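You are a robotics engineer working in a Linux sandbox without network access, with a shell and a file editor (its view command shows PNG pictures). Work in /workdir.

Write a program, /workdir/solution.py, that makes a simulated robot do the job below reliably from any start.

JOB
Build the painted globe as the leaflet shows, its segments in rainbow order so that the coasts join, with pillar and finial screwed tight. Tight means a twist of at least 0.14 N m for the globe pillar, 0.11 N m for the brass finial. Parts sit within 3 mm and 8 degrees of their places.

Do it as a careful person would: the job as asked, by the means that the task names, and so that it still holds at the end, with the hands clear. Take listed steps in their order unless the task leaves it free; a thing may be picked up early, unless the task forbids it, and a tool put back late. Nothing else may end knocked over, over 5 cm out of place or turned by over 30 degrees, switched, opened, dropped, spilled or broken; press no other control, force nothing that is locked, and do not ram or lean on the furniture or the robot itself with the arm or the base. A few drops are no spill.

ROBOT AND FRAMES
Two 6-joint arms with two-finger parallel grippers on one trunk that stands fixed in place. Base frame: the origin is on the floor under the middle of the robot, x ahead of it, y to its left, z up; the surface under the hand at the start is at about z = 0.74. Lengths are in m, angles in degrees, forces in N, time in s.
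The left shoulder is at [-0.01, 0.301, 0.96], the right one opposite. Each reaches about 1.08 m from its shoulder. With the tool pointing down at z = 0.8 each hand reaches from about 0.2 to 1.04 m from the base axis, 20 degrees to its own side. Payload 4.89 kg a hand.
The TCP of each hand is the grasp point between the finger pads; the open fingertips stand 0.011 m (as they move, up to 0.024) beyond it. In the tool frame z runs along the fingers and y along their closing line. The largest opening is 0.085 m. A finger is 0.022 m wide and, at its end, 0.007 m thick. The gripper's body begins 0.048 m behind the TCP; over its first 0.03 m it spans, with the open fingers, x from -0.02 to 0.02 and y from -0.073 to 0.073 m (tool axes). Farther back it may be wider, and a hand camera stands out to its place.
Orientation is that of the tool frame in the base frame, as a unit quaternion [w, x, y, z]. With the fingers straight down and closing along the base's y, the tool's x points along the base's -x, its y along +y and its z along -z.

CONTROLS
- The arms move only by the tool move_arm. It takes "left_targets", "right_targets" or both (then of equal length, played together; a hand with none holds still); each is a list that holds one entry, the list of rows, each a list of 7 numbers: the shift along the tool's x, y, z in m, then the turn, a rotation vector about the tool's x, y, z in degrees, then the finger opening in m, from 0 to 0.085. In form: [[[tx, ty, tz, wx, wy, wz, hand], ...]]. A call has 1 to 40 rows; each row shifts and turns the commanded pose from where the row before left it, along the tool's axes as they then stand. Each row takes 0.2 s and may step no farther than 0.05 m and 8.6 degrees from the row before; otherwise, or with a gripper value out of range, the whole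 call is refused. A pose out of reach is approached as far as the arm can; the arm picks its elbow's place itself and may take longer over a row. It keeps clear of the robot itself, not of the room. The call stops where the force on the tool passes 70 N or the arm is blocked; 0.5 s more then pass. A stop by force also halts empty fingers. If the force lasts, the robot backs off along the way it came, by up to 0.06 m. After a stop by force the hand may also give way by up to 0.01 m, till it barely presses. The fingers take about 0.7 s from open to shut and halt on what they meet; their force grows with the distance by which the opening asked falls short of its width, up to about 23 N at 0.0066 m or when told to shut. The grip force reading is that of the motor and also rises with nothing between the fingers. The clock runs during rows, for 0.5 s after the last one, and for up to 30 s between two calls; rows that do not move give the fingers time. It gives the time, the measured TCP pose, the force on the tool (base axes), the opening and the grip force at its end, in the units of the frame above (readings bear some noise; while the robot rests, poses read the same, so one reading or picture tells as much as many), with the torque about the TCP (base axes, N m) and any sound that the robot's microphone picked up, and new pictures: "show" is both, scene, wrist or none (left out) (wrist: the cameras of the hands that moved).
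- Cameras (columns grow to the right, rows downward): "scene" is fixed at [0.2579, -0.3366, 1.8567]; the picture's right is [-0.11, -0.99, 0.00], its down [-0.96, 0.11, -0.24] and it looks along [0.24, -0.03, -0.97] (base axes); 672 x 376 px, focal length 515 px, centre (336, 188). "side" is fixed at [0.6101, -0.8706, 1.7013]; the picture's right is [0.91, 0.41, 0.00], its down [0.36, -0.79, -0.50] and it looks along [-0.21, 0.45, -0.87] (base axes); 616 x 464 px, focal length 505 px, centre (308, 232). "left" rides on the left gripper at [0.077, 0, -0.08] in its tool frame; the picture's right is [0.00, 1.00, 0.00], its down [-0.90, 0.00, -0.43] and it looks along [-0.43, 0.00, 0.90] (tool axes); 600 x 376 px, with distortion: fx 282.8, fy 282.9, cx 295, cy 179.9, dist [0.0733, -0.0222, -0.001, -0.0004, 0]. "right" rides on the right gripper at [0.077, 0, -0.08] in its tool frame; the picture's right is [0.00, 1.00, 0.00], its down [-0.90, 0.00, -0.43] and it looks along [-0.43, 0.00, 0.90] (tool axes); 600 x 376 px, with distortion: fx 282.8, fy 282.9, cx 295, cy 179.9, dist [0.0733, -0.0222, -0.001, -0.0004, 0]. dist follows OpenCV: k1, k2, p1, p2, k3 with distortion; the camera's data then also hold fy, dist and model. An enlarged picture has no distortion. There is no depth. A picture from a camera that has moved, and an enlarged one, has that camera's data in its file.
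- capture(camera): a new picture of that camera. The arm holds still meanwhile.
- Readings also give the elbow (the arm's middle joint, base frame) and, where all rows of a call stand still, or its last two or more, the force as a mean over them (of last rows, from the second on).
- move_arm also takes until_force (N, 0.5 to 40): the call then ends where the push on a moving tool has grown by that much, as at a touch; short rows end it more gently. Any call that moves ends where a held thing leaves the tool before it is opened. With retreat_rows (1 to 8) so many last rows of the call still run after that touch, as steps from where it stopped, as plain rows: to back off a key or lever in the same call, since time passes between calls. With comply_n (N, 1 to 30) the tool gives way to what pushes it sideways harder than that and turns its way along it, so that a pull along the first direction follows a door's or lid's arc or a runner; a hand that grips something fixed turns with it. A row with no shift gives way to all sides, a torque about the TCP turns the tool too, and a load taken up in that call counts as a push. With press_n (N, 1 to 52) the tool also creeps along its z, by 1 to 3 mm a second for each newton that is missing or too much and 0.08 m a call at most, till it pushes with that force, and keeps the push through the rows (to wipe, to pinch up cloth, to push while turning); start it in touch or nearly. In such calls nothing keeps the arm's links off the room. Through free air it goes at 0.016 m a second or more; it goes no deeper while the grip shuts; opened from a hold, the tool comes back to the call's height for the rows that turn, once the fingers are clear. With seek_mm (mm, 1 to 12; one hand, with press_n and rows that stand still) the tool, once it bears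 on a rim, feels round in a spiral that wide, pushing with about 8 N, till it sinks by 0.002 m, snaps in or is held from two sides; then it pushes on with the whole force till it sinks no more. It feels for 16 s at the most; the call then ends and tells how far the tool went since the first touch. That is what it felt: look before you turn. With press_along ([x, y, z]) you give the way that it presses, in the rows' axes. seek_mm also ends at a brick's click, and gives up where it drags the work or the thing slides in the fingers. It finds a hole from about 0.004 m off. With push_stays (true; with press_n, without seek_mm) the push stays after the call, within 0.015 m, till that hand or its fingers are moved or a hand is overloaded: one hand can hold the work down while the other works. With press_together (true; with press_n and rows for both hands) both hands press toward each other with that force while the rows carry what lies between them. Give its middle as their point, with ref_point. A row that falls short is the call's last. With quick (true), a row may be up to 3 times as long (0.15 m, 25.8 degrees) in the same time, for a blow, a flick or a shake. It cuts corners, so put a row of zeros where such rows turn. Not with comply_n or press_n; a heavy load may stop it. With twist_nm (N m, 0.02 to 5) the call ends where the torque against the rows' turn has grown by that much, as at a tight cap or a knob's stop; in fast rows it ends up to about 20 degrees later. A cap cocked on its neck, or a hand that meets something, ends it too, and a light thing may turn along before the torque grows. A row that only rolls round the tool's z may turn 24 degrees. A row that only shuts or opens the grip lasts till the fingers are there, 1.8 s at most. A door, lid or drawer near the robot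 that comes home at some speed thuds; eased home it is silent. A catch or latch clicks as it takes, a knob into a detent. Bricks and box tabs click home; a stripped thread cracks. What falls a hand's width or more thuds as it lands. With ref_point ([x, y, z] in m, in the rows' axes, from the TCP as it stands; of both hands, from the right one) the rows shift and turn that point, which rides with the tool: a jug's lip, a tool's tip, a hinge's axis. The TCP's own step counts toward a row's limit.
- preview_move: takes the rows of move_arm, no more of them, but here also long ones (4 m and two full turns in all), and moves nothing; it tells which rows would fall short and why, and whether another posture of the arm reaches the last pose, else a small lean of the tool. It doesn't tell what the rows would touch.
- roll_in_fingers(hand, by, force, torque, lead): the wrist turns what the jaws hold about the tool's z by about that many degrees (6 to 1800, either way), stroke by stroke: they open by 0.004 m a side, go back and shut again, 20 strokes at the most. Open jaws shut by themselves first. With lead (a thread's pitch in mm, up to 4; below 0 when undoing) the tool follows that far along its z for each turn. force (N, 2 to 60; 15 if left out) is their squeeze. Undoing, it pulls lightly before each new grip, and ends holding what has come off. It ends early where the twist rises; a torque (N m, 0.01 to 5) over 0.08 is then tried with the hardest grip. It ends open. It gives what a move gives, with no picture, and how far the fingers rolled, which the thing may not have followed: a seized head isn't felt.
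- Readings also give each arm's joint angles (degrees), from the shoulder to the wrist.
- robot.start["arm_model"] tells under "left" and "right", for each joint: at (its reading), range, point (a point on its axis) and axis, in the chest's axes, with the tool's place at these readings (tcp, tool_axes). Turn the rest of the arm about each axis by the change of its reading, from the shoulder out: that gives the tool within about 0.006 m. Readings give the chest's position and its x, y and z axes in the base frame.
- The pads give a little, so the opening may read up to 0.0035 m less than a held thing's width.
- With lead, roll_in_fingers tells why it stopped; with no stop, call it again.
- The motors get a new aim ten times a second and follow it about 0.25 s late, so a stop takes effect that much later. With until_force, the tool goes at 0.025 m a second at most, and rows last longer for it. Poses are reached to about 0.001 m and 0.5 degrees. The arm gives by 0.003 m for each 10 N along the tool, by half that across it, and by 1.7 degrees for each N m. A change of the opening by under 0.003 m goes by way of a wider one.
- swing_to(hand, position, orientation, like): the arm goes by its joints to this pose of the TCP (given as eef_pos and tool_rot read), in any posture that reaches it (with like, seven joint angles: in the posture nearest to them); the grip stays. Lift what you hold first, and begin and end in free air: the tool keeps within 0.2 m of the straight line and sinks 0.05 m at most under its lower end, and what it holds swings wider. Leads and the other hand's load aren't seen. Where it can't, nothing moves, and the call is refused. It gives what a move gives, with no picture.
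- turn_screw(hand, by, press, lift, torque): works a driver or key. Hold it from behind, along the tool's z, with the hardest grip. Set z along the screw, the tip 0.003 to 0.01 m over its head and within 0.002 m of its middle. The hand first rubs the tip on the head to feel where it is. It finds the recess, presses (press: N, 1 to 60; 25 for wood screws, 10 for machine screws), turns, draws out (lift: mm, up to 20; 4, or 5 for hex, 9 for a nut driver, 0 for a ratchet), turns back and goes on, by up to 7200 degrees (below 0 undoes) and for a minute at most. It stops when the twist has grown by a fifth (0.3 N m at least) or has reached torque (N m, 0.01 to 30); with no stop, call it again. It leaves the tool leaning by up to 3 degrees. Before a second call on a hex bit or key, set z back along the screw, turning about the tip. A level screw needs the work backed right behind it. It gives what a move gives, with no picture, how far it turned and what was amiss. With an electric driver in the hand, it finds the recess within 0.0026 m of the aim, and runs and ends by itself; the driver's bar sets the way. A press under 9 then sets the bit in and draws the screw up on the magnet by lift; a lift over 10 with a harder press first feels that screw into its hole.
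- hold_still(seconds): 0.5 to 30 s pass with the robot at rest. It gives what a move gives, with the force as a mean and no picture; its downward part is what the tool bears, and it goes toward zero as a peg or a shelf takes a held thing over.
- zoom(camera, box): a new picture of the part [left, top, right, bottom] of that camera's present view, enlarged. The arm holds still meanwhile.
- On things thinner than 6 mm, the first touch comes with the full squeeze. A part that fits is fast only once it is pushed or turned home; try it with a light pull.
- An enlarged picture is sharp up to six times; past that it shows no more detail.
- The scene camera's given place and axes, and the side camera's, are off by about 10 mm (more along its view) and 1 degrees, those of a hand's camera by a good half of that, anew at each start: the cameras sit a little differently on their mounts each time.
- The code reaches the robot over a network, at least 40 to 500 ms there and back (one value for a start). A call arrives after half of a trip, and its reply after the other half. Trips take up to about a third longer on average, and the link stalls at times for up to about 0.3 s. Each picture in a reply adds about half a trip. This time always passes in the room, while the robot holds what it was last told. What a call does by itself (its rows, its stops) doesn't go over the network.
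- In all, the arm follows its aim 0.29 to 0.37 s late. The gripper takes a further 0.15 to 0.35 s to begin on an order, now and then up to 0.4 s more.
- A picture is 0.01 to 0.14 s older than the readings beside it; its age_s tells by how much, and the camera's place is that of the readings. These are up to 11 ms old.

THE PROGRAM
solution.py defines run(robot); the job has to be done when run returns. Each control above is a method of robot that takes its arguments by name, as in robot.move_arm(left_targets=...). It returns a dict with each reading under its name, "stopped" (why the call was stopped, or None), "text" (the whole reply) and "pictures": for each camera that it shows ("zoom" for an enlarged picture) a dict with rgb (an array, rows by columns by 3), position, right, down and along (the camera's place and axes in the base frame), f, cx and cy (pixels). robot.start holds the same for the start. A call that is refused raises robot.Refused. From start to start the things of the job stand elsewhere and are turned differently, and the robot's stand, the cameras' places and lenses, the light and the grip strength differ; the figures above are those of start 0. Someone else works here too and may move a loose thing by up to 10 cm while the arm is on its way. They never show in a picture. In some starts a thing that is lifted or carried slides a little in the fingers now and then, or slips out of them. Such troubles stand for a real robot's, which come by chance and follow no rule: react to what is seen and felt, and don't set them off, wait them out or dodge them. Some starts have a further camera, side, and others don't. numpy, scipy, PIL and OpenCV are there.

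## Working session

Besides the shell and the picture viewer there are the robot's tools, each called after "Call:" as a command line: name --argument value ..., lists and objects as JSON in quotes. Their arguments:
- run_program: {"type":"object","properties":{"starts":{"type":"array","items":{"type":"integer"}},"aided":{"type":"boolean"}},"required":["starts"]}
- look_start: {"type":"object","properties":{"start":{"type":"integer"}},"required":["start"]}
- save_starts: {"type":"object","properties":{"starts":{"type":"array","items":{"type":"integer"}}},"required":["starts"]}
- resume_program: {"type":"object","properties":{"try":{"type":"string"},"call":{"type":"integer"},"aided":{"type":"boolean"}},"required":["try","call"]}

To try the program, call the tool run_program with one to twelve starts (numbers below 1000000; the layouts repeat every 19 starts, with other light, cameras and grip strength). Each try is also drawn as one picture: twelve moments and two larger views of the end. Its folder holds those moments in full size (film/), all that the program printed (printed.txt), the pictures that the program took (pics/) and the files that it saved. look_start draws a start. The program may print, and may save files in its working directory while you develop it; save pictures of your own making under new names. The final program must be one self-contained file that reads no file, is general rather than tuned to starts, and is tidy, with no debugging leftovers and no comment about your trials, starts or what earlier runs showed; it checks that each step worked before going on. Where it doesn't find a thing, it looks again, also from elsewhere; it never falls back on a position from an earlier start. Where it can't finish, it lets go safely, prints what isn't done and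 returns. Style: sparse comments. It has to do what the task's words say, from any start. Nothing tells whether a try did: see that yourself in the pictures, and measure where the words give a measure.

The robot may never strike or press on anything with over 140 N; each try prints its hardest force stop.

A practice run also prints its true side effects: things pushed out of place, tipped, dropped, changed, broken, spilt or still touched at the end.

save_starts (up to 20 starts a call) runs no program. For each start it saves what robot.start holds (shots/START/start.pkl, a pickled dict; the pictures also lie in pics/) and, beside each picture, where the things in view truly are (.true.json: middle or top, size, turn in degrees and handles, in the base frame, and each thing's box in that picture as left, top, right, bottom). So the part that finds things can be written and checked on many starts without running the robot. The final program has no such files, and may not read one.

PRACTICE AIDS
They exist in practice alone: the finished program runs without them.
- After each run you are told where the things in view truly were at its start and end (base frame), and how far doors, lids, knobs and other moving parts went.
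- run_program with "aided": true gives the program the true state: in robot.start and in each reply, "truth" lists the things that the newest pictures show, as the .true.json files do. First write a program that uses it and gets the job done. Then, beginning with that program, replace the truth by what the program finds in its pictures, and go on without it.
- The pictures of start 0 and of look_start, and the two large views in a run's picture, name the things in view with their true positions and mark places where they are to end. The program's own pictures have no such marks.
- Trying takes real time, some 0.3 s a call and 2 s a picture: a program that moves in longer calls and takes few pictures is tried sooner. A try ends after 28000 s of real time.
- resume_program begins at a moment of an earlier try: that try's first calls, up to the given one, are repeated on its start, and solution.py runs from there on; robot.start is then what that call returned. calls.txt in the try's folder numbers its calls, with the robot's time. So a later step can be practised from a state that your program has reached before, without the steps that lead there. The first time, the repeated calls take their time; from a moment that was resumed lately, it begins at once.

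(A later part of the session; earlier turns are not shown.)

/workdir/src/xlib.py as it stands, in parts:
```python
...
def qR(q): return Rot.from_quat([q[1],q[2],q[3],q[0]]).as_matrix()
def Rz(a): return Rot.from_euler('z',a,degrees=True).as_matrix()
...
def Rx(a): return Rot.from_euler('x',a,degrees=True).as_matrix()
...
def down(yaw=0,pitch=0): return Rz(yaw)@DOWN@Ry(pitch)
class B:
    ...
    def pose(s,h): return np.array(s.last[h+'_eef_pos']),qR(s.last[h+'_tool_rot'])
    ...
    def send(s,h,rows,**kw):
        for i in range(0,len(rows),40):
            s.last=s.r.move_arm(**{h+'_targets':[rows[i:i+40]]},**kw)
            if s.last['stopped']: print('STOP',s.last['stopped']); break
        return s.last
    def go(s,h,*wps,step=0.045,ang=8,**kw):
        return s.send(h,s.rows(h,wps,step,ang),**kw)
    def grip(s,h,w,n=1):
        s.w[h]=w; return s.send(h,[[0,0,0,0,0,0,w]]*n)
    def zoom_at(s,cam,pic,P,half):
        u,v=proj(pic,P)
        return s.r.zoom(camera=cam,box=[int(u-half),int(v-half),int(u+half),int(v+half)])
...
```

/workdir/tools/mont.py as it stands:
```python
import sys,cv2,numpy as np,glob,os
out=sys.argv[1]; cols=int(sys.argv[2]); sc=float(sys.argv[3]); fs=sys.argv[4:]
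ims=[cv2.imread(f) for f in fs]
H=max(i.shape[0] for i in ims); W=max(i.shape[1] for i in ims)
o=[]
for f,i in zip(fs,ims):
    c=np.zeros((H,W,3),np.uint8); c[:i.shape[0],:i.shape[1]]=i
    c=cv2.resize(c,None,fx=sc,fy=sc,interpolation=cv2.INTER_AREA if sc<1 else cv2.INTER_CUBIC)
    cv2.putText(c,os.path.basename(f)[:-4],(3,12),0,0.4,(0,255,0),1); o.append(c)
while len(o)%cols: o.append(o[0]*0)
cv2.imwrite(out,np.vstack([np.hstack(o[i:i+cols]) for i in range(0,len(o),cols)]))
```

View /workdir/v/a.png

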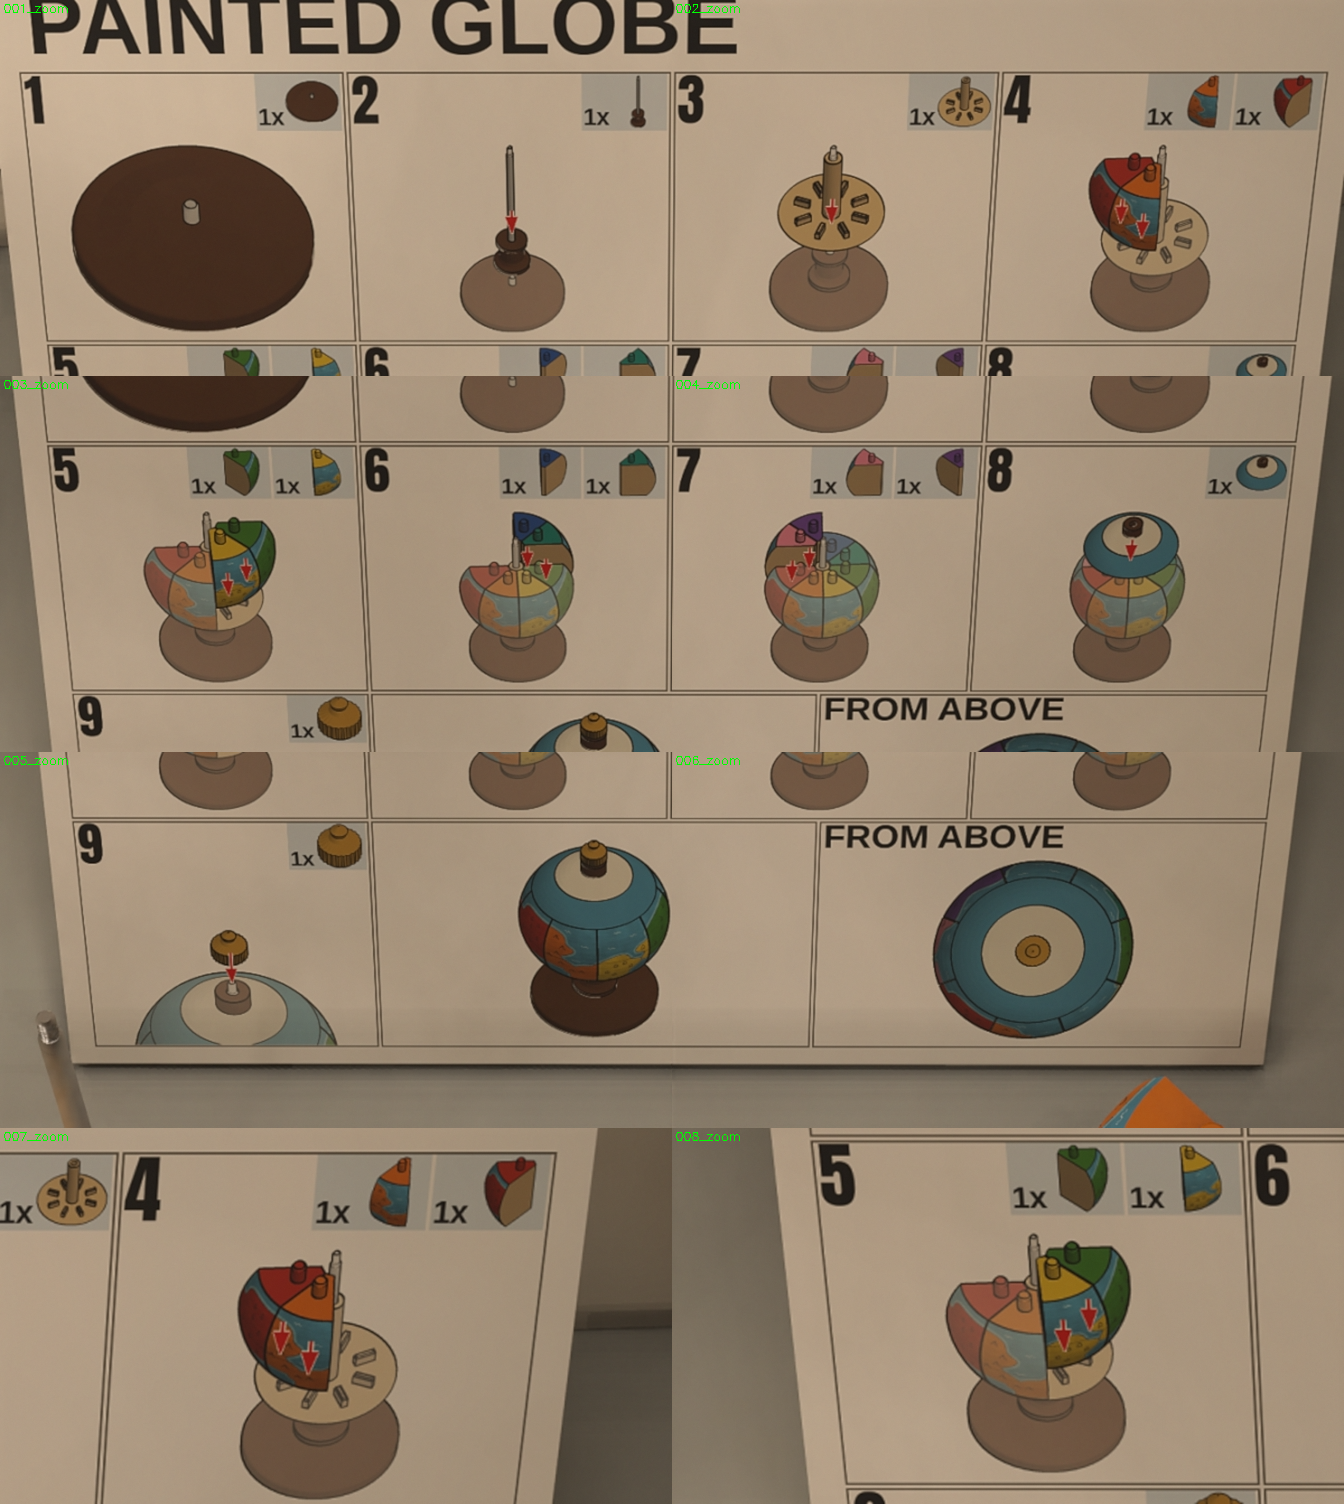

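View /workdir/v/b.png

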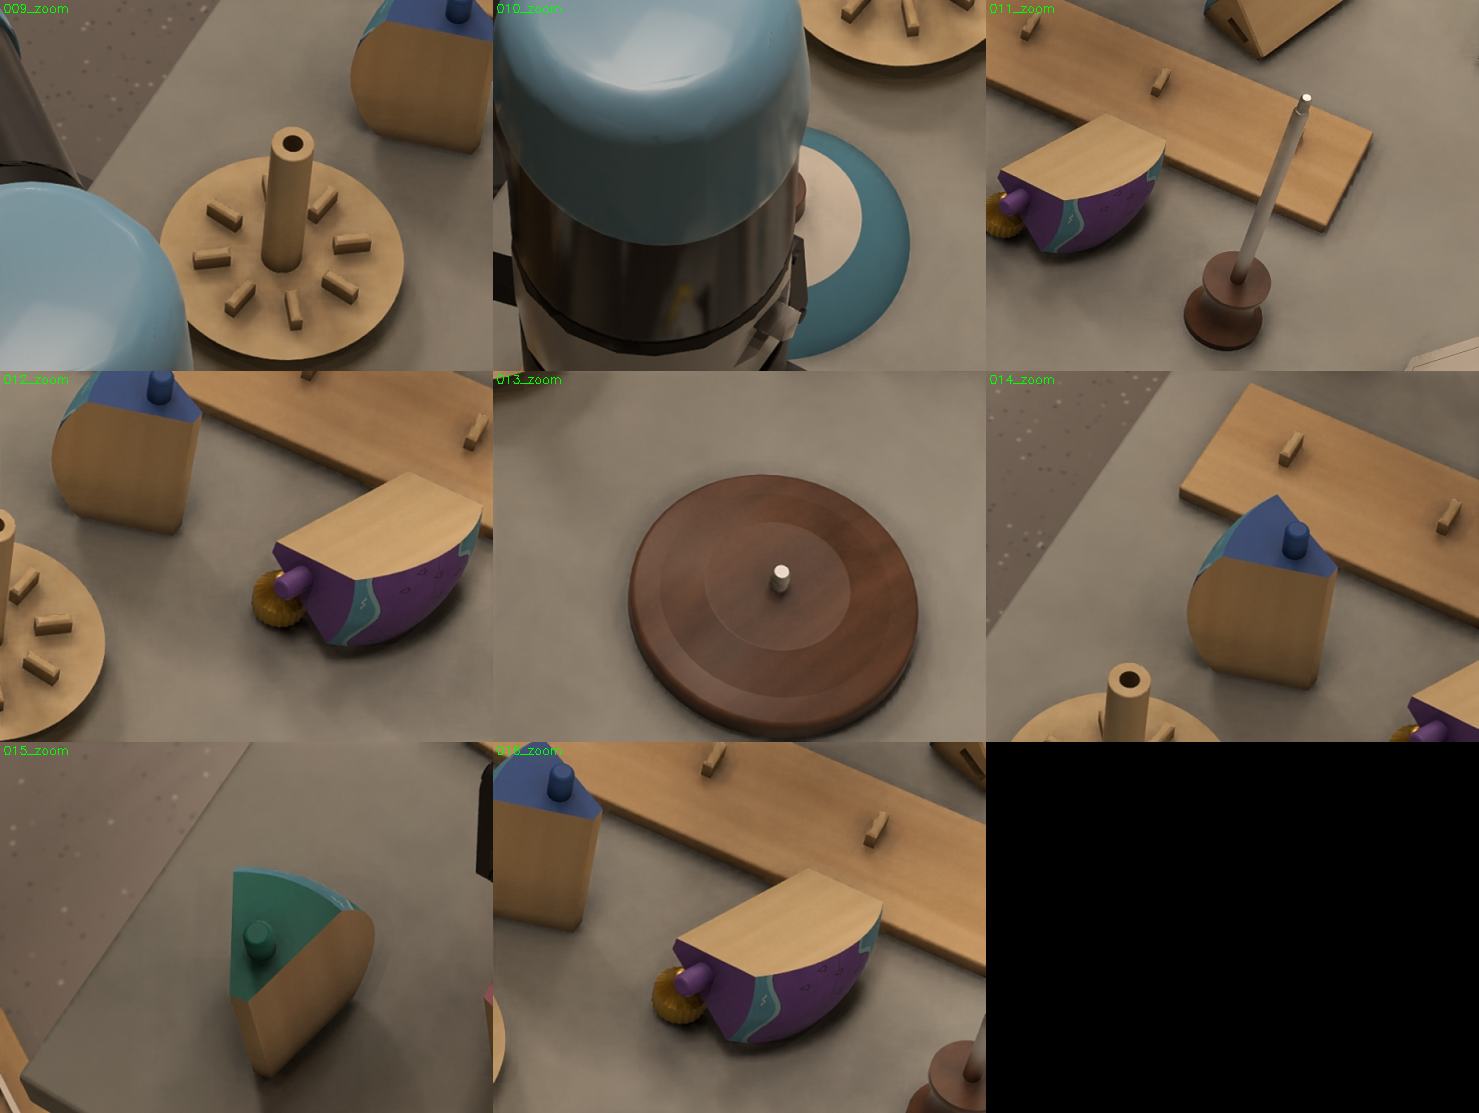

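```bash
cd /workdir; python3 - <<'E'
import pickle,numpy as np
exec(open('src/xlib.py').read())
for s in range(0,19,2):
    st=pickle.load(open(f'shots/{s}/start.pkl','rb'))
    for h in('left','right'):
        p=st['pictures'][h]; R=qR(st[h+'_tool_rot'])
        print(s,h,(R.T@(p['position']-st[h+'_eef_pos'])).round(4),(R.T@p['along']).round(4),(R.T@p['right']).round(4),p['f'],p.get('fy'),p['cx'],p['cy'],p.get('dist'),p.get('model'),p['rgb'].shape)
E
cat > src/x1.py <<'E'
def run(robot):
    b=B(robot)
    b.go('left',([0.45,0.35,1.1],None))
    log=[]
    def view(p,R):
        for k in range(3):
            r=b.go('right',(p,R))
            q,Q=b.pose('right')
            print(k,((q-p)*1000).round(1),Rot.from_matrix(Q@R.T).as_rotvec(degrees=True).round(2),end=' | ')
        print()
        r=robot.capture(camera='right')
        log.append((b.last,r))
    for x,y,yaw,pitch in [(0.55,-0.55,0,25),(0.55,-0.3,0,25),(0.55,-0.05,0,25),(0.7,-0.05,30,10),(0.7,-0.3,0,10),(0.7,-0.55,0,25),(0.6,-0.45,60,0),(0.6,-0.35,120,10),(0.6,-0.3,170,20),(0.5,-0.3,20,-15),(0.6,-0.15,-60,0),(0.6,-0.2,-120,10)]:
        view(np.array([x,y,1.08]),down(yaw,pitch))
    for d in ([0.001,0,0],[0,0.001,0],[0,0,0.001],[-0.0005,0,0],[0,-0.0005,0],[0.01,0,0],[0,0.01,0],[0,0,0.01],[-0.01,0,0],[0,-0.01,0],[0,0,-0.01],[0,0,0],[0,0,0]):
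        p,R=b.pose('right')
        b.send('right',[[*(R.T@d),0,0,0,0.085]])
        print(d,((b.pose('right')[0]-p)*1000).round(1),b.last['clock'])
    print(log[-1][1]['text'],list(log[-1][1]))
    pickle.dump(log,open('log.pkl','wb'))
E
cat src/xlib.py src/x1.py > solution.py
```

```text
0 left [ 0.0769 -0.0011 -0.0804] [-0.4299 -0.0014  0.9029] [-1.4e-03  1.0e+00  8.0e-04] 282.8 282.9 295.0 179.9 [ 0.0733 -0.0222 -0.001  -0.0004  0.    ] radial (376, 600, 3)
0 right [ 0.0768 -0.0011 -0.0795] [-0.43   -0.0013  0.9028] [-1.5e-03  1.0e+00  8.0e-04] 282.8 282.9 295.0 179.9 [ 0.0733 -0.0222 -0.001  -0.0004  0.    ] radial (376, 600, 3)
2 left [ 0.0777  0.0001 -0.0806] [-0.429  -0.      0.9034] [3.e-04 1.e+00 2.e-04] 282.8 282.9 295.0 179.9 [ 0.0733 -0.0222 -0.001  -0.0004  0.    ] radial (376, 600, 3)
2 right [ 0.0782  0.0001 -0.0797] [-4.298e-01 -4.000e-04  9.029e-01] [-8.e-04  1.e+00  1.e-04] 282.8 282.9 295.0 179.9 [ 0.0733 -0.0222 -0.001  -0.0004  0.    ] radial (376, 600, 3)
4 left [ 0.0781  0.0002 -0.0805] [-4.310e-01 -8.000e-04  9.024e-01] [-8.e-04  1.e+00  6.e-04] 282.8 282.9 295.0 179.9 [ 0.0733 -0.0222 -0.001  -0.0004  0.    ] radial (376, 600, 3)
4 right [ 0.0782  0.0001 -0.0799] [-0.4307 -0.0011  0.9024] [-9.e-04  1.e+00  8.e-04] 282.8 282.9 295.0 179.9 [ 0.0733 -0.0222 -0.001  -0.0004  0.    ] radial (376, 600, 3)
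6 left [ 0.0761  0.0008 -0.0802] [-4.300e-01 -4.000e-04  9.028e-01] [-0.001  1.     0.   ] 282.8 282.9 295.0 179.9 [ 0.0733 -0.0222 -0.001  -0.0004  0.    ] radial (376, 600, 3)
6 right [ 0.0762  0.0005 -0.0797] [-4.303e-01 -5.000e-04  9.027e-01] [-0.0012  1.      0.    ] 282.8 282.9 295.0 179.9 [ 0.0733 -0.0222 -0.001  -0.0004  0.    ] radial (376, 600, 3)
8 left [ 0.0775 -0.0009 -0.0806] [-0.43    0.0016  0.9029] [ 2.e-03  1.e+00 -8.e-04] 282.8 282.9 295.0 179.9 [ 0.0733 -0.0222 -0.001  -0.0004  0.    ] radial (376, 600, 3)
8 right [ 0.0775 -0.001  -0.0796] [-0.4301  0.0018  0.9028] [ 0.0021  1.     -0.001 ] 282.8 282.9 295.0 179.9 [ 0.0733 -0.0222 -0.001  -0.0004  0.    ] radial (376, 600, 3)
10 left [ 0.0774 -0.0002 -0.0804] [-4.299e-01 -3.000e-04  9.029e-01] [-8.e-04  1.e+00 -1.e-04] 282.8 282.9 295.0 179.9 [ 0.0733 -0.0222 -0.001  -0.0004  0.    ] radial (376, 600, 3)
10 right [ 0.0775 -0.0005 -0.0798] [-4.298e-01 -1.000e-04  9.030e-01] [-6.e-04  1.e+00 -2.e-04] 282.8 282.9 295.0 179.9 [ 0.0733 -0.0222 -0.001  -0.0004  0.    ] radial (376, 600, 3)
12 left [ 0.0762  0.0005 -0.0803] [-4.292e-01  9.000e-04  9.032e-01] [ 5.e-04  1.e+00 -8.e-04] 282.8 282.9 295.0 179.9 [ 0.0733 -0.0222 -0.001  -0.0004  0.    ] radial (376, 600, 3)
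12 right [ 0.0764  0.0005 -0.0798] [-0.4286  0.001   0.9035] [ 4.e-04  1.e+00 -9.e-04] 282.8 282.9 295.0 179.9 [ 0.0733 -0.0222 -0.001  -0.0004  0.    ] radial (376, 600, 3)
14 left [ 0.0775  0.0006 -0.0803] [-4.296e-01  6.000e-04  9.030e-01] [1.5e-03 1.0e+00 1.0e-04] 282.8 282.9 295.0 179.9 [ 0.0733 -0.0222 -0.001  -0.0004  0.    ] radial (376, 600, 3)
14 right [ 0.0774  0.0009 -0.0796] [-4.290e-01  3.000e-04  9.033e-01] [1.5e-03 1.0e+00 4.0e-04] 282.8 282.9 295.0 179.9 [ 0.0733 -0.0222 -0.001  -0.0004  0.    ] radial (376, 600, 3)
16 left [ 0.0773 -0.001  -0.0805] [-0.43    0.0022  0.9029] [ 0.0014  1.     -0.0018] 282.8 282.9 295.0 179.9 [ 0.0733 -0.0222 -0.001  -0.0004  0.    ] radial (376, 600, 3)
16 right [ 0.0771 -0.0012 -0.0796] [-0.429   0.0033  0.9033] [ 0.0013  1.     -0.003 ] 282.8 282.9 295.0 179.9 [ 0.0733 -0.0222 -0.001  -0.0004  0.    ] radial (376, 600, 3)
18 left [ 0.077   0.0006 -0.08  ] [-0.4314 -0.0013  0.9022] [-1.7e-03  1.0e+00  6.0e-04] 282.8 282.9 295.0 179.9 [ 0.0733 -0.0222 -0.001  -0.0004  0.    ] radial (376, 600, 3)
18 right [ 0.0769  0.0008 -0.0797] [-0.4307 -0.0021  0.9025] [-0.0017  1.      0.0015] 282.8 282.9 295.0 179.9 [ 0.0733 -0.0222 -0.001  -0.0004  0.    ] radial (376, 600, 3)
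```

Call:
run_program --starts '[0]'

```text
start 0: the program ran to its end; ended at 67 s after 62 calls; force stops 0; side effects: none; picture: runs/004_start0/film.png
truly, at the start (base frame, m): weighted globe foot middle [0.543, -0.27, 0.757], turned 86.0 degrees; south cap middle [0.389, -0.166, 0.793], turned 9.0 degrees; red globe segment middle [0.802, -0.016, 0.77], turned 96.0 degrees; orange globe segment middle [0.685, -0.66, 0.79], turned 39.0 degrees; yellow globe segment middle [0.375, -0.305, 0.79], turned 90.0 degrees; green globe segment middle [0.66, 0.062, 0.755], turned -146.0 degrees; teal globe segment middle [0.43, -0.652, 0.79], turned 77.0 degrees; blue globe segment middle [0.419, -0.059, 0.799], turned 177.0 degrees; purple globe segment middle [0.335, 0.033, 0.79], turned -58.0 degrees; pink globe segment middle [0.536, -0.666, 0.79], turned -74.0 degrees; north cap middle [0.403, -0.436, 0.761], turned -87.0 degrees; globe pillar middle [0.473, 0.039, 0.84], turned -34.0 degrees; brass finial middle [0.573, -0.143, 0.754], turned -143.0 degrees; drying board middle [0.497, -0.05, 0.749], turned -90.0 degrees; drying board middle [0.497, -0.55, 0.749], turned -90.0 degrees; green tree wheel middle [0.512, 0.15, 0.748], turned -163.0 degrees
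truly, at the end (base frame, m): weighted globe foot middle [0.543, -0.27, 0.757], turned 86.0 degrees; south cap middle [0.389, -0.166, 0.793], turned 9.0 degrees; red globe segment middle [0.802, -0.016, 0.77], turned 96.0 degrees; orange globe segment middle [0.685, -0.66, 0.79], turned 39.0 degrees; yellow globe segment middle [0.375, -0.305, 0.79], turned 90.0 degrees; green globe segment middle [0.66, 0.062, 0.755], turned -146.0 degrees; teal globe segment middle [0.43, -0.652, 0.79], turned 77.0 degrees; blue globe segment middle [0.419, -0.059, 0.799], turned 177.0 degrees; purple globe segment middle [0.335, 0.033, 0.79], turned -58.0 degrees; pink globe segment middle [0.536, -0.666, 0.79], turned -74.0 degrees; north cap middle [0.403, -0.436, 0.761], turned -87.0 degrees; globe pillar middle [0.473, 0.039, 0.84], turned -34.0 degrees; brass finial middle [0.573, -0.143, 0.754], turned -143.0 degrees; leaflet middle [0.808, -0.304, 0.873], turned -78.0 degrees; large thumb nut middle [0.397, 0.3, 0.747], turned 180.0 degrees; red hill wheel middle [0.497, 0.43, 0.748], turned -146.0 degrees
0 [ 0.   0.4 -2.5] [ 0.22 -0.18 -0.05] | 1 [-0.2  0.7  0.9] [-0.22 -0.04  0.05] | 2 [ 1.  -0.8  0.8] [-0.22  0.41  0.05] | 
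0 [0.7 0.6 1.1] [ 0.02 -0.18  0.11] | 1 [-0.5 -0.4 -0.4] [ 0.22 -0.04 -0.05] | 2 [-0.8 -0.5  0.8] [ 0.22 -0.04 -0.05] | 
0 [ 1.1  1.8 -0.3] [-0.34 -0.04  0.07] | 1 [-0.4 -0.7 -0.1] [-0.25 -0.04 -0.06] | 2 [-0.3 -0.8 -0.1] [ 0.22 -0.04 -0.05] | 
0 [-0.6 -0.9 -1.2] [-0.01  0.33  0.12] | 1 [0.6 0.2 0.7] [-0.09  0.19  0.14] | 2 [-0.2 -0.2 -0.4] [ 0.37 -0.41 -0.49] | 
0 [1.6 0.2 0.8] [-0.08  0.33  0.35] | 1 [0.4 0.5 0.7] [-0.25 -0.24 -0.21] | 2 [-0.6 -0.2  0.2] [ 0.32 -0.24 -0.26] | 
0 [ 1.   1.2 -1.1] [-0.04  0.07  0.36] | 1 [-0.1  0.2 -0.1] [-0.14  0.07 -0.09] | 2 [-0.2 -1.2  0. ] [-0.14  0.07 -0.09] | 
0 [ 0.2 -0.2  0.3] [-0.14 -0.21  0.1 ] | 1 [0.2 0.  0.2] [0.45 0.13 0.1 ] | 2 [0.2 0.1 0.2] [-0.02  0.26  0.1 ] | 
0 [-0.1 -0.9  1.4] [-0.34 -0.28 -0.13] | 1 [ 0.1 -0.4 -0.7] [ 0.3   0.14 -0.13] | 2 [-0.2  0.8  0.2] [-0.12 -0.14 -0.13] | 
0 [ 0.  -0.1 -0.9] [-0.11  0.01  0.08] | 1 [-0.1 -0.3  0. ] [-0.11  0.01  0.08] | 2 [-0.1 -0.5  0. ] [ 0.36 -0.03  0.04] | 
0 [-0.2  1.   0.3] [-0.23  0.15  0.06] | 1 [ 0.6 -0.3 -0.3] [0.25 0.1  0.03] | 2 [-0.4 -0.1  0.1] [-0.24 -0.45  0.05] | 
0 [-0.3 -1.1  0. ] [-0.2   0.11 -0.26] | 1 [0.6 0.9 0.3] [ 0.31  0.08 -0.1 ] | 2 [ 0.2 -0.4 -1.1] [-0.2   0.11  0.41] | 
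0 [-0.4  0.8  1.2] [ 0.24 -0.05 -0.28] | 1 [-0.9 -0.3  0.5] [-0.25  0.04  0.22] | 2 [ 0.5 -0.3 -0.5] [-0.09  0.    0.13] | 
[0.001, 0, 0] [ 1.  -0.2  0.1] 55.7
[0, 0.001, 0] [-0.2  1.  -0.1] 56.7
[0, 0, 0.001] [0.2 0.  1.1] 57.6
[-0.0005, 0, 0] [0. 0. 0.] 58.6
[0, -0.0005, 0] [0. 0. 0.] 59.5
[0.01, 0, 0] [10.2  0.4 -0.3] 60.5
[0, 0.01, 0] [-0.1  9.6 -0.1] 61.4
[0, 0, 0.01] [-0.1  0.1 10.2] 62.4
[-0.01, 0, 0] [-9.8  0.   0.3] 63.3
[0, -0.01, 0] [ -1.3 -10.1  -1.2] 64.3
[0, 0, -0.01] [ 1.3 -0.3 -8.9] 65.2
[0, 0, 0] [-0.1  0.   0. ] 66.2
[0, 0, 0] [0. 0. 0.] 67.2
taken ['stopped', 'text', 'taken', 'pictures']
```

```bash
cd /workdir; d=$(ls -d runs/* | tail -1); cat $d/printed.txt; ls $d; python3 tools/mont.py v/a.png 3 0.8 $d/pics/*_right.png
```

```text
0 [ 0.   0.4 -2.5] [ 0.22 -0.18 -0.05] | 1 [-0.2  0.7  0.9] [-0.22 -0.04  0.05] | 2 [ 1.  -0.8  0.8] [-0.22  0.41  0.05] | 
0 [0.7 0.6 1.1] [ 0.02 -0.18  0.11] | 1 [-0.5 -0.4 -0.4] [ 0.22 -0.04 -0.05] | 2 [-0.8 -0.5  0.8] [ 0.22 -0.04 -0.05] | 
0 [ 1.1  1.8 -0.3] [-0.34 -0.04  0.07] | 1 [-0.4 -0.7 -0.1] [-0.25 -0.04 -0.06] | 2 [-0.3 -0.8 -0.1] [ 0.22 -0.04 -0.05] | 
0 [-0.6 -0.9 -1.2] [-0.01  0.33  0.12] | 1 [0.6 0.2 0.7] [-0.09  0.19  0.14] | 2 [-0.2 -0.2 -0.4] [ 0.37 -0.41 -0.49] | 
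0 [1.6 0.2 0.8] [-0.08  0.33  0.35] | 1 [0.4 0.5 0.7] [-0.25 -0.24 -0.21] | 2 [-0.6 -0.2  0.2] [ 0.32 -0.24 -0.26] | 
0 [ 1.   1.2 -1.1] [-0.04  0.07  0.36] | 1 [-0.1  0.2 -0.1] [-0.14  0.07 -0.09] | 2 [-0.2 -1.2  0. ] [-0.14  0.07 -0.09] | 
0 [ 0.2 -0.2  0.3] [-0.14 -0.21  0.1 ] | 1 [0.2 0.  0.2] [0.45 0.13 0.1 ] | 2 [0.2 0.1 0.2] [-0.02  0.26  0.1 ] | 
0 [-0.1 -0.9  1.4] [-0.34 -0.28 -0.13] | 1 [ 0.1 -0.4 -0.7] [ 0.3   0.14 -0.13] | 2 [-0.2  0.8  0.2] [-0.12 -0.14 -0.13] | 
0 [ 0.  -0.1 -0.9] [-0.11  0.01  0.08] | 1 [-0.1 -0.3  0. ] [-0.11  0.01  0.08] | 2 [-0.1 -0.5  0. ] [ 0.36 -0.03  0.04] | 
0 [-0.2  1.   0.3] [-0.23  0.15  0.06] | 1 [ 0.6 -0.3 -0.3] [0.25 0.1  0.03] | 2 [-0.4 -0.1  0.1] [-0.24 -0.45  0.05] | 
0 [-0.3 -1.1  0. ] [-0.2   0.11 -0.26] | 1 [0.6 0.9 0.3] [ 0.31  0.08 -0.1 ] | 2 [ 0.2 -0.4 -1.1] [-0.2   0.11  0.41] | 
0 [-0.4  0.8  1.2] [ 0.24 -0.05 -0.28] | 1 [-0.9 -0.3  0.5] [-0.25  0.04  0.22] | 2 [ 0.5 -0.3 -0.5] [-0.09  0.    0.13] | 
[0.001, 0, 0] [ 1.  -0.2  0.1] 55.7
[0, 0.001, 0] [-0.2  1.  -0.1] 56.7
[0, 0, 0.001] [0.2 0.  1.1] 57.6
[-0.0005, 0, 0] [0. 0. 0.] 58.6
[0, -0.0005, 0] [0. 0. 0.] 59.5
[0.01, 0, 0] [10.2  0.4 -0.3] 60.5
[0, 0.01, 0] [-0.1  9.6 -0.1] 61.4
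[0, 0, 0.01] [-0.1  0.1 10.2] 62.4
[-0.01, 0, 0] [-9.8  0.   0.3] 63.3
[0, -0.01, 0] [ -1.3 -10.1  -1.2] 64.3
[0, 0, -0.01] [ 1.3 -0.3 -8.9] 65.2
[0, 0, 0] [-0.1  0.   0. ] 66.2
[0, 0, 0] [0. 0. 0.] 67.2
taken ['stopped', 'text', 'taken', 'pictures']
calls.txt
film
film.png
log.pkl
pics
printed.txt
solution.py
```

View /workdir/v/a.png

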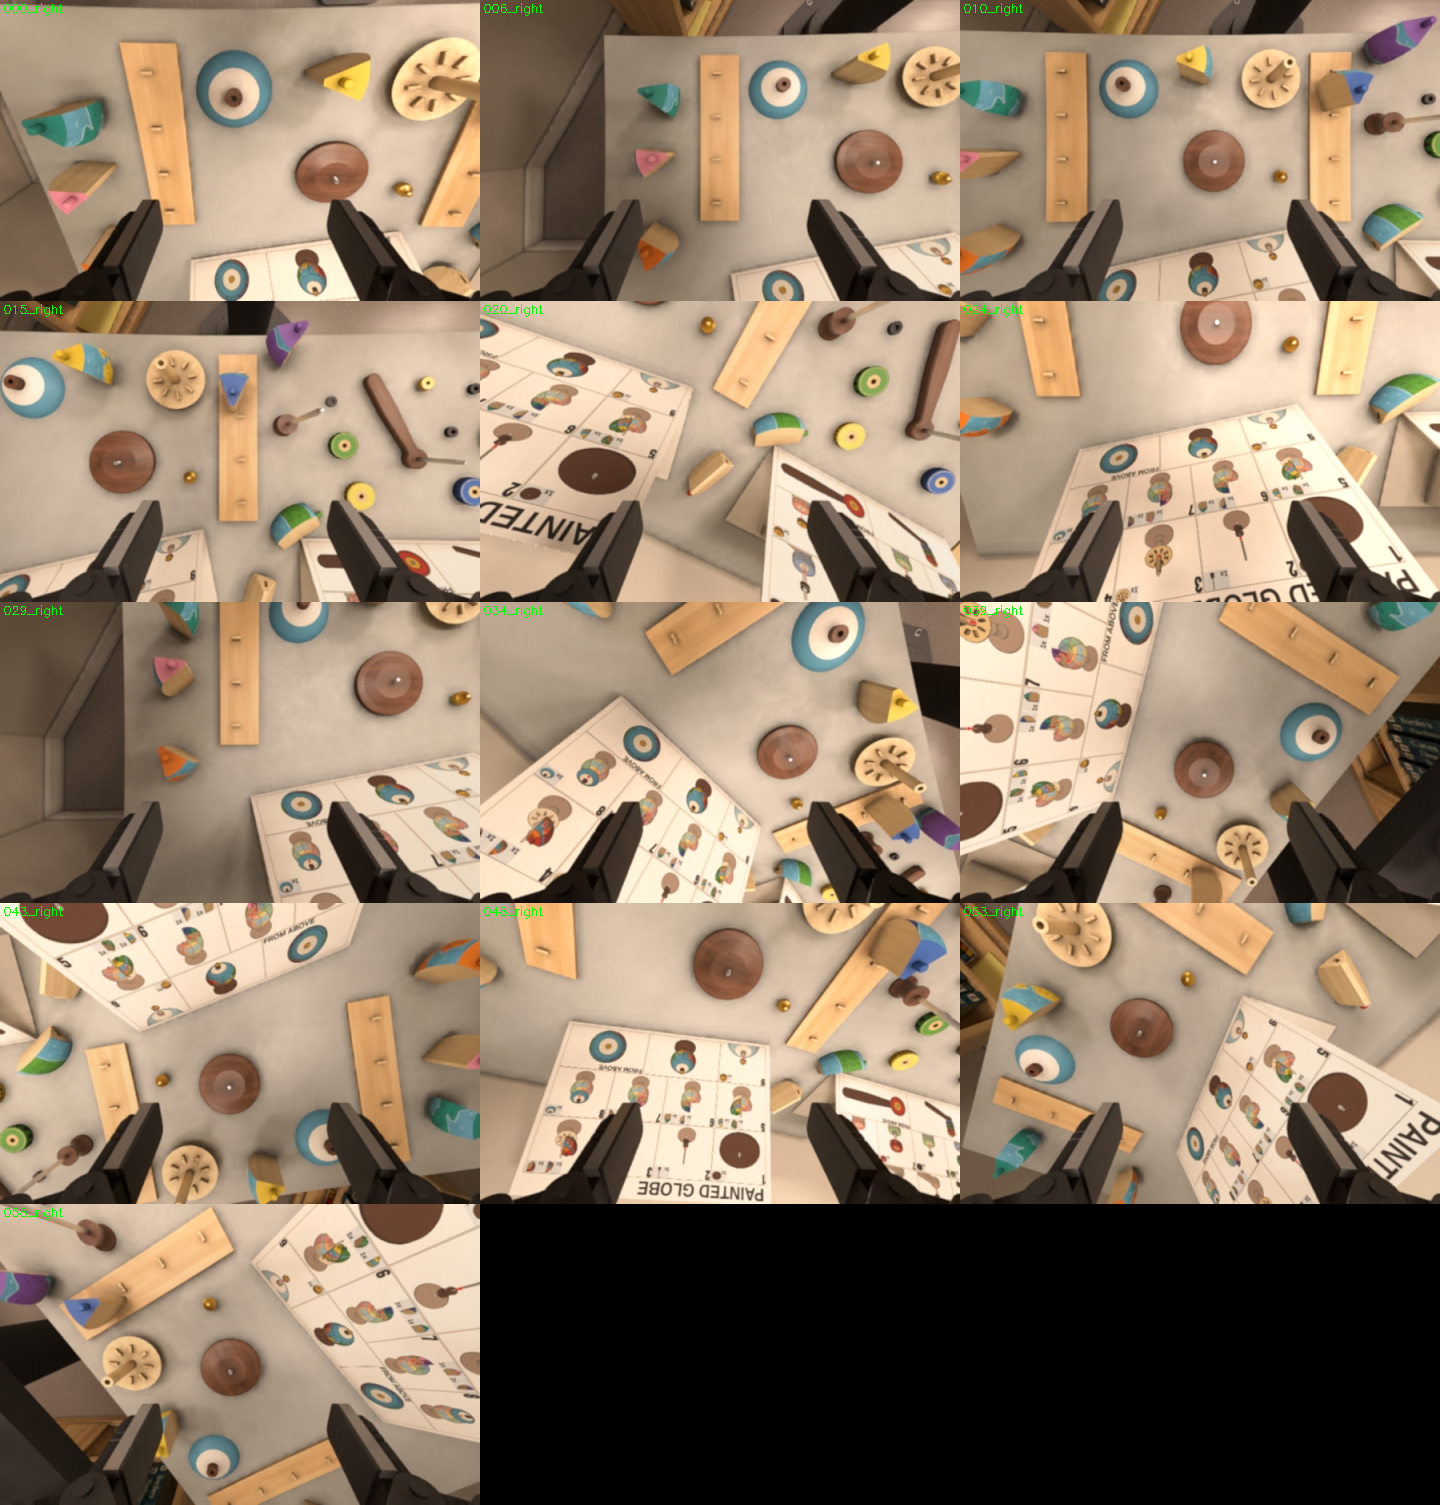

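```bash
cd /workdir; cat > tools/ba.py <<'E'
import pickle,numpy as np,sys,time
exec(open('src/xlib.py').read())
from scipy.optimize import least_squares
np.set_printoptions(suppress=True,linewidth=200)
log=pickle.load(open(sys.argv[1],'rb'))
V=[]
for L,r in log:
    p=r['pictures']['right']; R=qR(L['right_tool_rot']); C=np.c_[p['right'],p['down'],p['along']]
    print((R.T@(p['position']-L['right_eef_pos'])*1000).round(1), ((p['position']-R@[.077,0,-.08]-L['right_eef_pos'])*1000).round(1),Rot.from_matrix(R.T@C).as_euler('xyz',degrees=True).round(2))
    V.append((p,R,np.array(L['right_eef_pos']),C))
sift=cv2.SIFT_create(contrastThreshold=0.02)
F=[]
for p,*_ in V:
    g=cv2.cvtColor(p['rgb'],cv2.COLOR_RGB2GRAY)
    k,d=sift.detectAndCompute(g,None)
    uv=np.array([a.pt for a in k])-0.25+0.5
    K=np.array([[p['f'],0,p['cx']],[0,p['fy'],p['cy']],[0,0,1]])
    n=cv2.undistortPoints(uv[:,None],K,p['dist'])[:,0]
    F.append((np.c_[n,np.ones(len(n))],d))
M=[]
bf=cv2.BFMatcher()
for i in range(len(V)):
    for j in range(i):
        for a,b in bf.knnMatch(F[i][1],F[j][1],k=2):
            if a.distance<0.7*b.distance: M.append((i,j,*F[i][0][a.queryIdx],*F[j][0][a.trainIdx]))
M=np.array(M); I,J=M[:,0].astype(int),M[:,1].astype(int); A,Bv=M[:,2:5],M[:,5:8]
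print(len(M))
for mode in('cam','tcp'):
    if mode=='cam': Cs=np.array([v[3] for v in V]); Ps=np.array([v[0]['position'] for v in V])
    else:
        C0=np.array([[0,1,0],[-.9029,0,-.43],[-.43,0,.9029]]).T
        Cs=np.array([v[1]@C0 for v in V]); Ps=np.array([v[2]+v[1]@[.077,0,-.08] for v in V])
    def res(x,full=False):
        C=Cs@Rot.from_rotvec(x[3:6]).as_matrix(); P=Ps+Cs@x[:3]
        s=np.array([1+x[6],1+x[6],1]) if len(x)>6 else 1
        a=np.einsum('nij,nj->ni',C[I],A*s); b=np.einsum('nij,nj->ni',C[J],Bv*s)
        n=np.cross(a,b); nn=(n*n).sum(1); d=P[J]-P[I]
        ta=(np.cross(d,b)*n).sum(1)/nn; tb=(np.cross(d,a)*n).sum(1)/nn
        e=(d*n).sum(1)/np.sqrt(nn)/np.hypot(ta,tb)*283
        if full: return e,ta,tb,P[I]+a*ta[:,None]
        return e[ok]
    for npar in(6,7):
        x=np.zeros(npar)
        for thr in(15,3,1):
            e,ta,tb,X=res(x,True); ok=(abs(e)<thr)&(ta>.1)&(tb>.1)&(ta<1)
            r=least_squares(res,x,loss='cauchy',f_scale=thr/4,x_scale=1e-3); x=r.x
        cov=np.linalg.inv(r.jac.T@r.jac)*np.mean(r.fun**2)
        print(mode,ok.sum(),np.median(abs(r.fun)).round(3),(x*1000).round(2),(np.sqrt(np.diag(cov))*1000).round(2))
    e,ta,tb,X=res(x,True)
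    print(np.histogram(X[ok,2],np.arange(.73,.77,.002))[0])
E
python3 tools/ba.py runs/004_start0/log.pkl
```

```text
[ 76.8  -1.4 -79.4] [-0.1 -1.4 -0.6] [-25.49   0.04  90.09]
[ 76.5  -1.2 -79.8] [ 0.4 -1.2 -0.4] [-25.5   -0.06  90.02]
[ 76.7  -1.3 -79.5] [ 0.1 -1.3 -0.6] [-25.54   0.04  90.02]
[ 77.6  -1.3 -79.4] [ 0.1 -1.5 -0.5] [-25.39  -0.02  89.98]
[ 76.8  -1.5 -79.2] [ 0.  -1.5 -0.8] [-25.49  -0.1   90.02]
[ 76.8  -1.1 -79.8] [ 0.  -1.1 -0.3] [-25.43  -0.01  90.01]
[ 78.   -0.7 -79.7] [ 0.1 -1.2 -0.3] [-25.42   0.02  90.08]
[ 77.7   0.8 -79.3] [-0.3 -1.1 -0.5] [-25.53   0.02  90.05]
[ 77.    1.5 -79.4] [-0.1 -1.5 -0.6] [-25.53   0.02  90.09]
[ 77.2  -1.2 -79.9] [ 0.3 -1.1 -0.2] [-25.38  -0.06  90.01]
[ 75.9  -0.3 -80.1] [ 0.3 -1.1  0.1] [-25.48  -0.02  90.06]
[ 75.6   0.7 -79.7] [-0.1 -1.5 -0.6] [-25.51   0.02  90.05]
4005
cam 1845 0.201 [-4.5  -3.67 -2.22 10.27 -1.63  1.11] [0.12 0.15 0.19 0.37 0.28 0.27]
cam 1848 0.197 [-4.45 -3.73 -3.28  9.99 -1.75  1.12 -3.2 ] [0.12 0.15 0.44 0.39 0.29 0.27 1.19]
[ 2  3  2  8  6  3 14 21 32 32 37 32 40 27 29 29 28 41 29 27]
tcp 1845 0.217 [-4.34 -2.91 -2.99 10.77 -2.06  0.44] [0.14 0.16 0.21 0.41 0.32 0.31]
tcp 1844 0.217 [-4.33 -2.91 -3.01 10.76 -2.06  0.43 -0.06] [0.14 0.16 0.48 0.42 0.32 0.31 1.29]
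[ 2  4  2  6  8  5 11 13 25 30 44 34 34 35 22 36 28 33 31 23]
```

```bash
cd /workdir; cat > src/x1.py <<'E'
def run(robot):
    b=B(robot)
    T={t['name']:t for t in robot.start['truth']}
    log=[]
    def rec(tag,r): log.append((tag,{k:v for k,v in b.last.items() if k!='pictures'},r))
    b.go('right',([0.4,-0.6,1.15],None))
    b.go('left',([0.4,-0.05,1.12],None))
    for x,y,yaw,pitch in [(0.55,-0.2,0,15),(0.55,0.1,0,0),(0.6,0.1,60,10),(0.6,0.2,120,20),(0.65,0.0,0,20),(0.6,0,-60,0),(0.65,-0.15,-110,20),(0.5,0,-30,-20)]:
        b.go('left',([x,y,1.12],down(yaw,pitch))); b.grip('left',0.085)
        rec('cal',robot.capture(camera='left'))
        rec('calz',robot.zoom(camera='left',box=[150,60,450,248]))
    b.go('left',([0.5,-0.08,1.13],down(-90,-64.5)))
    pic=robot.capture(camera='left')['pictures']['left']
    P=pic['position']+np.array([0,-0.36,0.0])
    print(pic['position'],pic['along'])
    for yaw in(0,90):
        for w in(0.085,0.03,0.01):
            b.w['right']=w
            b.go('right',(P+[0,0,-0.04],down(yaw))); b.grip('right',w,4)
            rec(f'hand{yaw}_{w}',b.zoom_at('left',pic,P,70))
        rec(f'arm{yaw}',b.zoom_at('left',pic,P+[0,0,0.06],140))
    for n,zg,w,h in (('globe pillar',0.925,0.04,0.2),('south cap',0.84,0.05,0.106),('teal globe segment',0.851,0.03,0.1),('north cap',0.795,0.05,0.043),('brass finial',0.768,0.05,0.028)):
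        c=np.array(T[n]['centre']); yaw=0
        if 'segment' in n:
            c=c+Rz(T[n]['yaw'])@[-0.012,0,0]
        if 'finial' in n: yaw=0
        b.w['right']=w
        g=np.r_[c[:2],zg]
        b.go('right',(np.r_[c[:2],1.12],down(yaw)),(g+[0,0,0.06],None))
        rec('pre',robot.capture(camera='right'))
        b.go('right',(g,None),step=0.01,until_force=8); b.st('right',n)
        b.grip('right',0.0); b.st('right','grip')
        g,Rg=b.pose('right')
        show=P+[0,0,zg-0.74-h/2]
        b.go('right',(np.r_[c[:2],1.2],None),(np.r_[show[:2],1.2],None),(show,None),step=0.03); b.grip('right',0,3); b.st('right','shown')
        rec('inhand',robot.capture(camera='right'))
        half=max(32,max(h,0.08 if 'cap' in n else 0)*0.6/0.36*283)
        rec(n+' side',b.zoom_at('left',pic,P,half))
        if 'pillar' in n:
            rec(n+' side2',b.zoom_at('left',pic,P-[0,0,0.075],32))
        if 'segment' in n:
            b.go('right',(None,down(90))); b.grip('right',0,3)
            rec(n+' side2',b.zoom_at('left',pic,P,half))
            b.go('right',(None,down(0)))
        R=Rx(50)@down(0)
        b.go('right',(P+Rx(50)@[0,0,zg-0.74],R),step=0.02,ang=5); b.grip('right',0,3); b.st('right','tilted')
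        rec(n+' under',b.zoom_at('left',pic,P,50 if 'cap' in n else 32))
        b.go('right',(np.r_[show[:2],1.2],Rg),(np.r_[g[:2],1.2],None),(g+[0,0,0.02],None),step=0.03,ang=5)
        b.go('right',(g-[0,0,0.003],None),step=0.004,until_force=5); b.st('right','down')
        b.grip('right',w)
        b.go('right',(np.r_[g[:2],1.12],None))
    pickle.dump(log,open('log.pkl','wb'))
    for t in log:
        for x in t[2].get('truth',[]):
            if not any(w in x['name'] for w in('globe','cap','finial','board')): T[x['name'],tuple(x['centre'])]=x
    for k,x in T.items():
        if isinstance(k,tuple): print({a:c for a,c in x.items() if a!='box'})
E
cat src/xlib.py src/x1.py > solution.py
```

```text
(no output)
```

Call:
run_program --starts '[2]' --aided true

```text
start 2: the program ran to its end; ended at 217 s after 136 calls; force stops 0; side effects: none; picture: runs/005_start2/film.png
truly, at the start (base frame, m): weighted globe foot middle [0.497, -0.25, 0.757], turned -90.0 degrees; south cap middle [0.406, -0.116, 0.793], turned -93.0 degrees; red globe segment middle [0.557, 0.108, 0.79], turned -17.0 degrees; orange globe segment middle [0.558, -0.526, 0.799], turned -96.0 degrees; yellow globe segment middle [0.491, -0.649, 0.79], turned 56.0 degrees; green globe segment middle [0.421, 0.113, 0.79], turned -120.0 degrees; teal globe segment middle [0.603, -0.212, 0.79], turned -1.0 degrees; blue globe segment middle [0.558, -0.122, 0.79], turned -71.0 degrees; purple globe segment middle [0.793, -0.02, 0.79], turned 101.0 degrees; pink globe segment middle [0.647, -0.581, 0.79], turned 60.0 degrees; north cap middle [0.407, -0.381, 0.761], turned -90.0 degrees; globe pillar middle [0.51, -0.394, 0.84], turned -25.0 degrees; brass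 finial middle [0.404, -0.27, 0.754], turned -6.0 degrees; drying board middle [0.497, -0.5, 0.749], turned -90.0 degrees; drying board middle [0.497, 0.0, 0.749], turned -90.0 degrees; black spacer middle [0.427, 0.18, 0.744], turned -180.0 degrees
truly, at the end (base frame, m): weighted globe foot middle [0.497, -0.25, 0.757], turned -90.0 degrees; south cap middle [0.405, -0.117, 0.793], turned -93.0 degrees; red globe segment middle [0.557, 0.108, 0.79], turned -17.0 degrees; orange globe segment middle [0.558, -0.526, 0.799], turned -96.0 degrees; yellow globe segment middle [0.491, -0.649, 0.79], turned 56.0 degrees; green globe segment middle [0.421, 0.113, 0.79], turned -120.0 degrees; teal globe segment middle [0.601, -0.213, 0.79], turned -3.0 degrees; blue globe segment middle [0.558, -0.122, 0.79], turned -71.0 degrees; purple globe segment middle [0.793, -0.02, 0.79], turned 101.0 degrees; pink globe segment middle [0.647, -0.581, 0.79], turned 60.0 degrees; north cap middle [0.407, -0.38, 0.761], turned -90.0 degrees; globe pillar middle [0.51, -0.394, 0.84], turned -24.0 degrees; brass finial middle [0.404, -0.27, 0.754], turned -7.0 degrees; drying board middle [0.497, 0.0, 0.749], turned -90.0 degrees
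0.4, -1.0] T [0.01, 0.0, 0.03] w 0.0239 gf 24.5 None {}
tilted t 172.8 p [0.4986, -0.3756, 1.1322] F [0.2, 0.9, -0.6] T [-0.05, 0.0, 0.03] w 0.0239 gf 24.3 None {}
STOP stopped in row 6 (right hand): the force on the tool changed by as much as was asked; the commanded pose now lies on the row's line, as far along as the tool got
down t 181.3 p [0.409, -0.3797, 0.7963] F [0.3, 0.5, -0.8] T [-0.05, 0.0, 0.0] w 0.0239 gf 25.1 stopped in row 6 (right hand): the force on the tool changed by as much as was asked; the commanded pose now lies on the row's line, as far along as the tool got {'stopped in row 6 (right hand)': "the force on the tool changed by as much as was asked; the commanded pose now lies on the row's line, as far along as the tool got"}
brass finial t 190.9 p [0.4047, -0.2692, 0.7691] F [0.1, -0.4, 0.7] T [-0.02, 0.02, -0.01] w 0.0502 gf 0.0 None {}
grip t 192.9 p [0.4046, -0.2692, 0.7689] F [0.5, 0.4, -0.1] T [0.02, -0.01, 0.0] w 0.0236 gf 24.3 None {}
shown t 199.6 p [0.5003, -0.3353, 1.1075] F [-0.1, 0.3, -0.5] T [-0.03, 0.0, 0.03] w 0.0236 gf 24.9 None {}
tilted t 204.0 p [0.4992, -0.3552, 1.1128] F [-0.3, 0.7, -0.6] T [0.03, -0.04, 0.0] w 0.0236 gf 24.7 None {}
STOP stopped in row 6 (right hand): the force on the tool changed by as much as was asked; the commanded pose now lies on the row's line, as far along as the tool got
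down t 212.7 p [0.4048, -0.2698, 0.7686] F [0.0, -0.5, 0.7] T [0.01, 0.01, -0.03] w 0.0236 gf 25.4 stopped in row 6 (right hand): the force on the tool changed by as much as was asked; the commanded pose now lies on the row's line, as far along as the tool got {'stopped in row 6 (right hand)': "the force on the tool changed by as much as was asked; the commanded pose now lies on the row's line, as far along as the tool got"}
{'name': 'leaflet', 'centre': [0.772, -0.291, 0.873], 'size': [0.42, 0.193, 0.265], 'yaw': -89.0, 'tilt': 0, 'foot_top_z': [0.74, 1.005]}
{'name': 'green tree wheel', 'centre': [0.512, 0.2, 0.748], 'size': [0.052, 0.052, 0.016], 'yaw': -163.0, 'tilt': 0, 'foot_top_z': [0.74, 0.756]}
{'name': 'yellow road wheel', 'centre': [0.607, 0.23, 0.748], 'size': [0.052, 0.052, 0.016], 'yaw': -129.0, 'tilt': 0, 'foot_top_z': [0.74, 0.756]}
{'name': 'leaflet', 'centre': [0.786, 0.33, 0.873], 'size': [0.42, 0.193, 0.265], 'yaw': -90.0, 'tilt': 0, 'foot_top_z': [0.74, 1.005]}
{'name': 'black spacer', 'centre': [0.427, 0.18, 0.744], 'size': [0.02, 0.02, 0.008], 'yaw': -180.0, 'tilt': 0, 'foot_top_z': [0.74, 0.748]}
```

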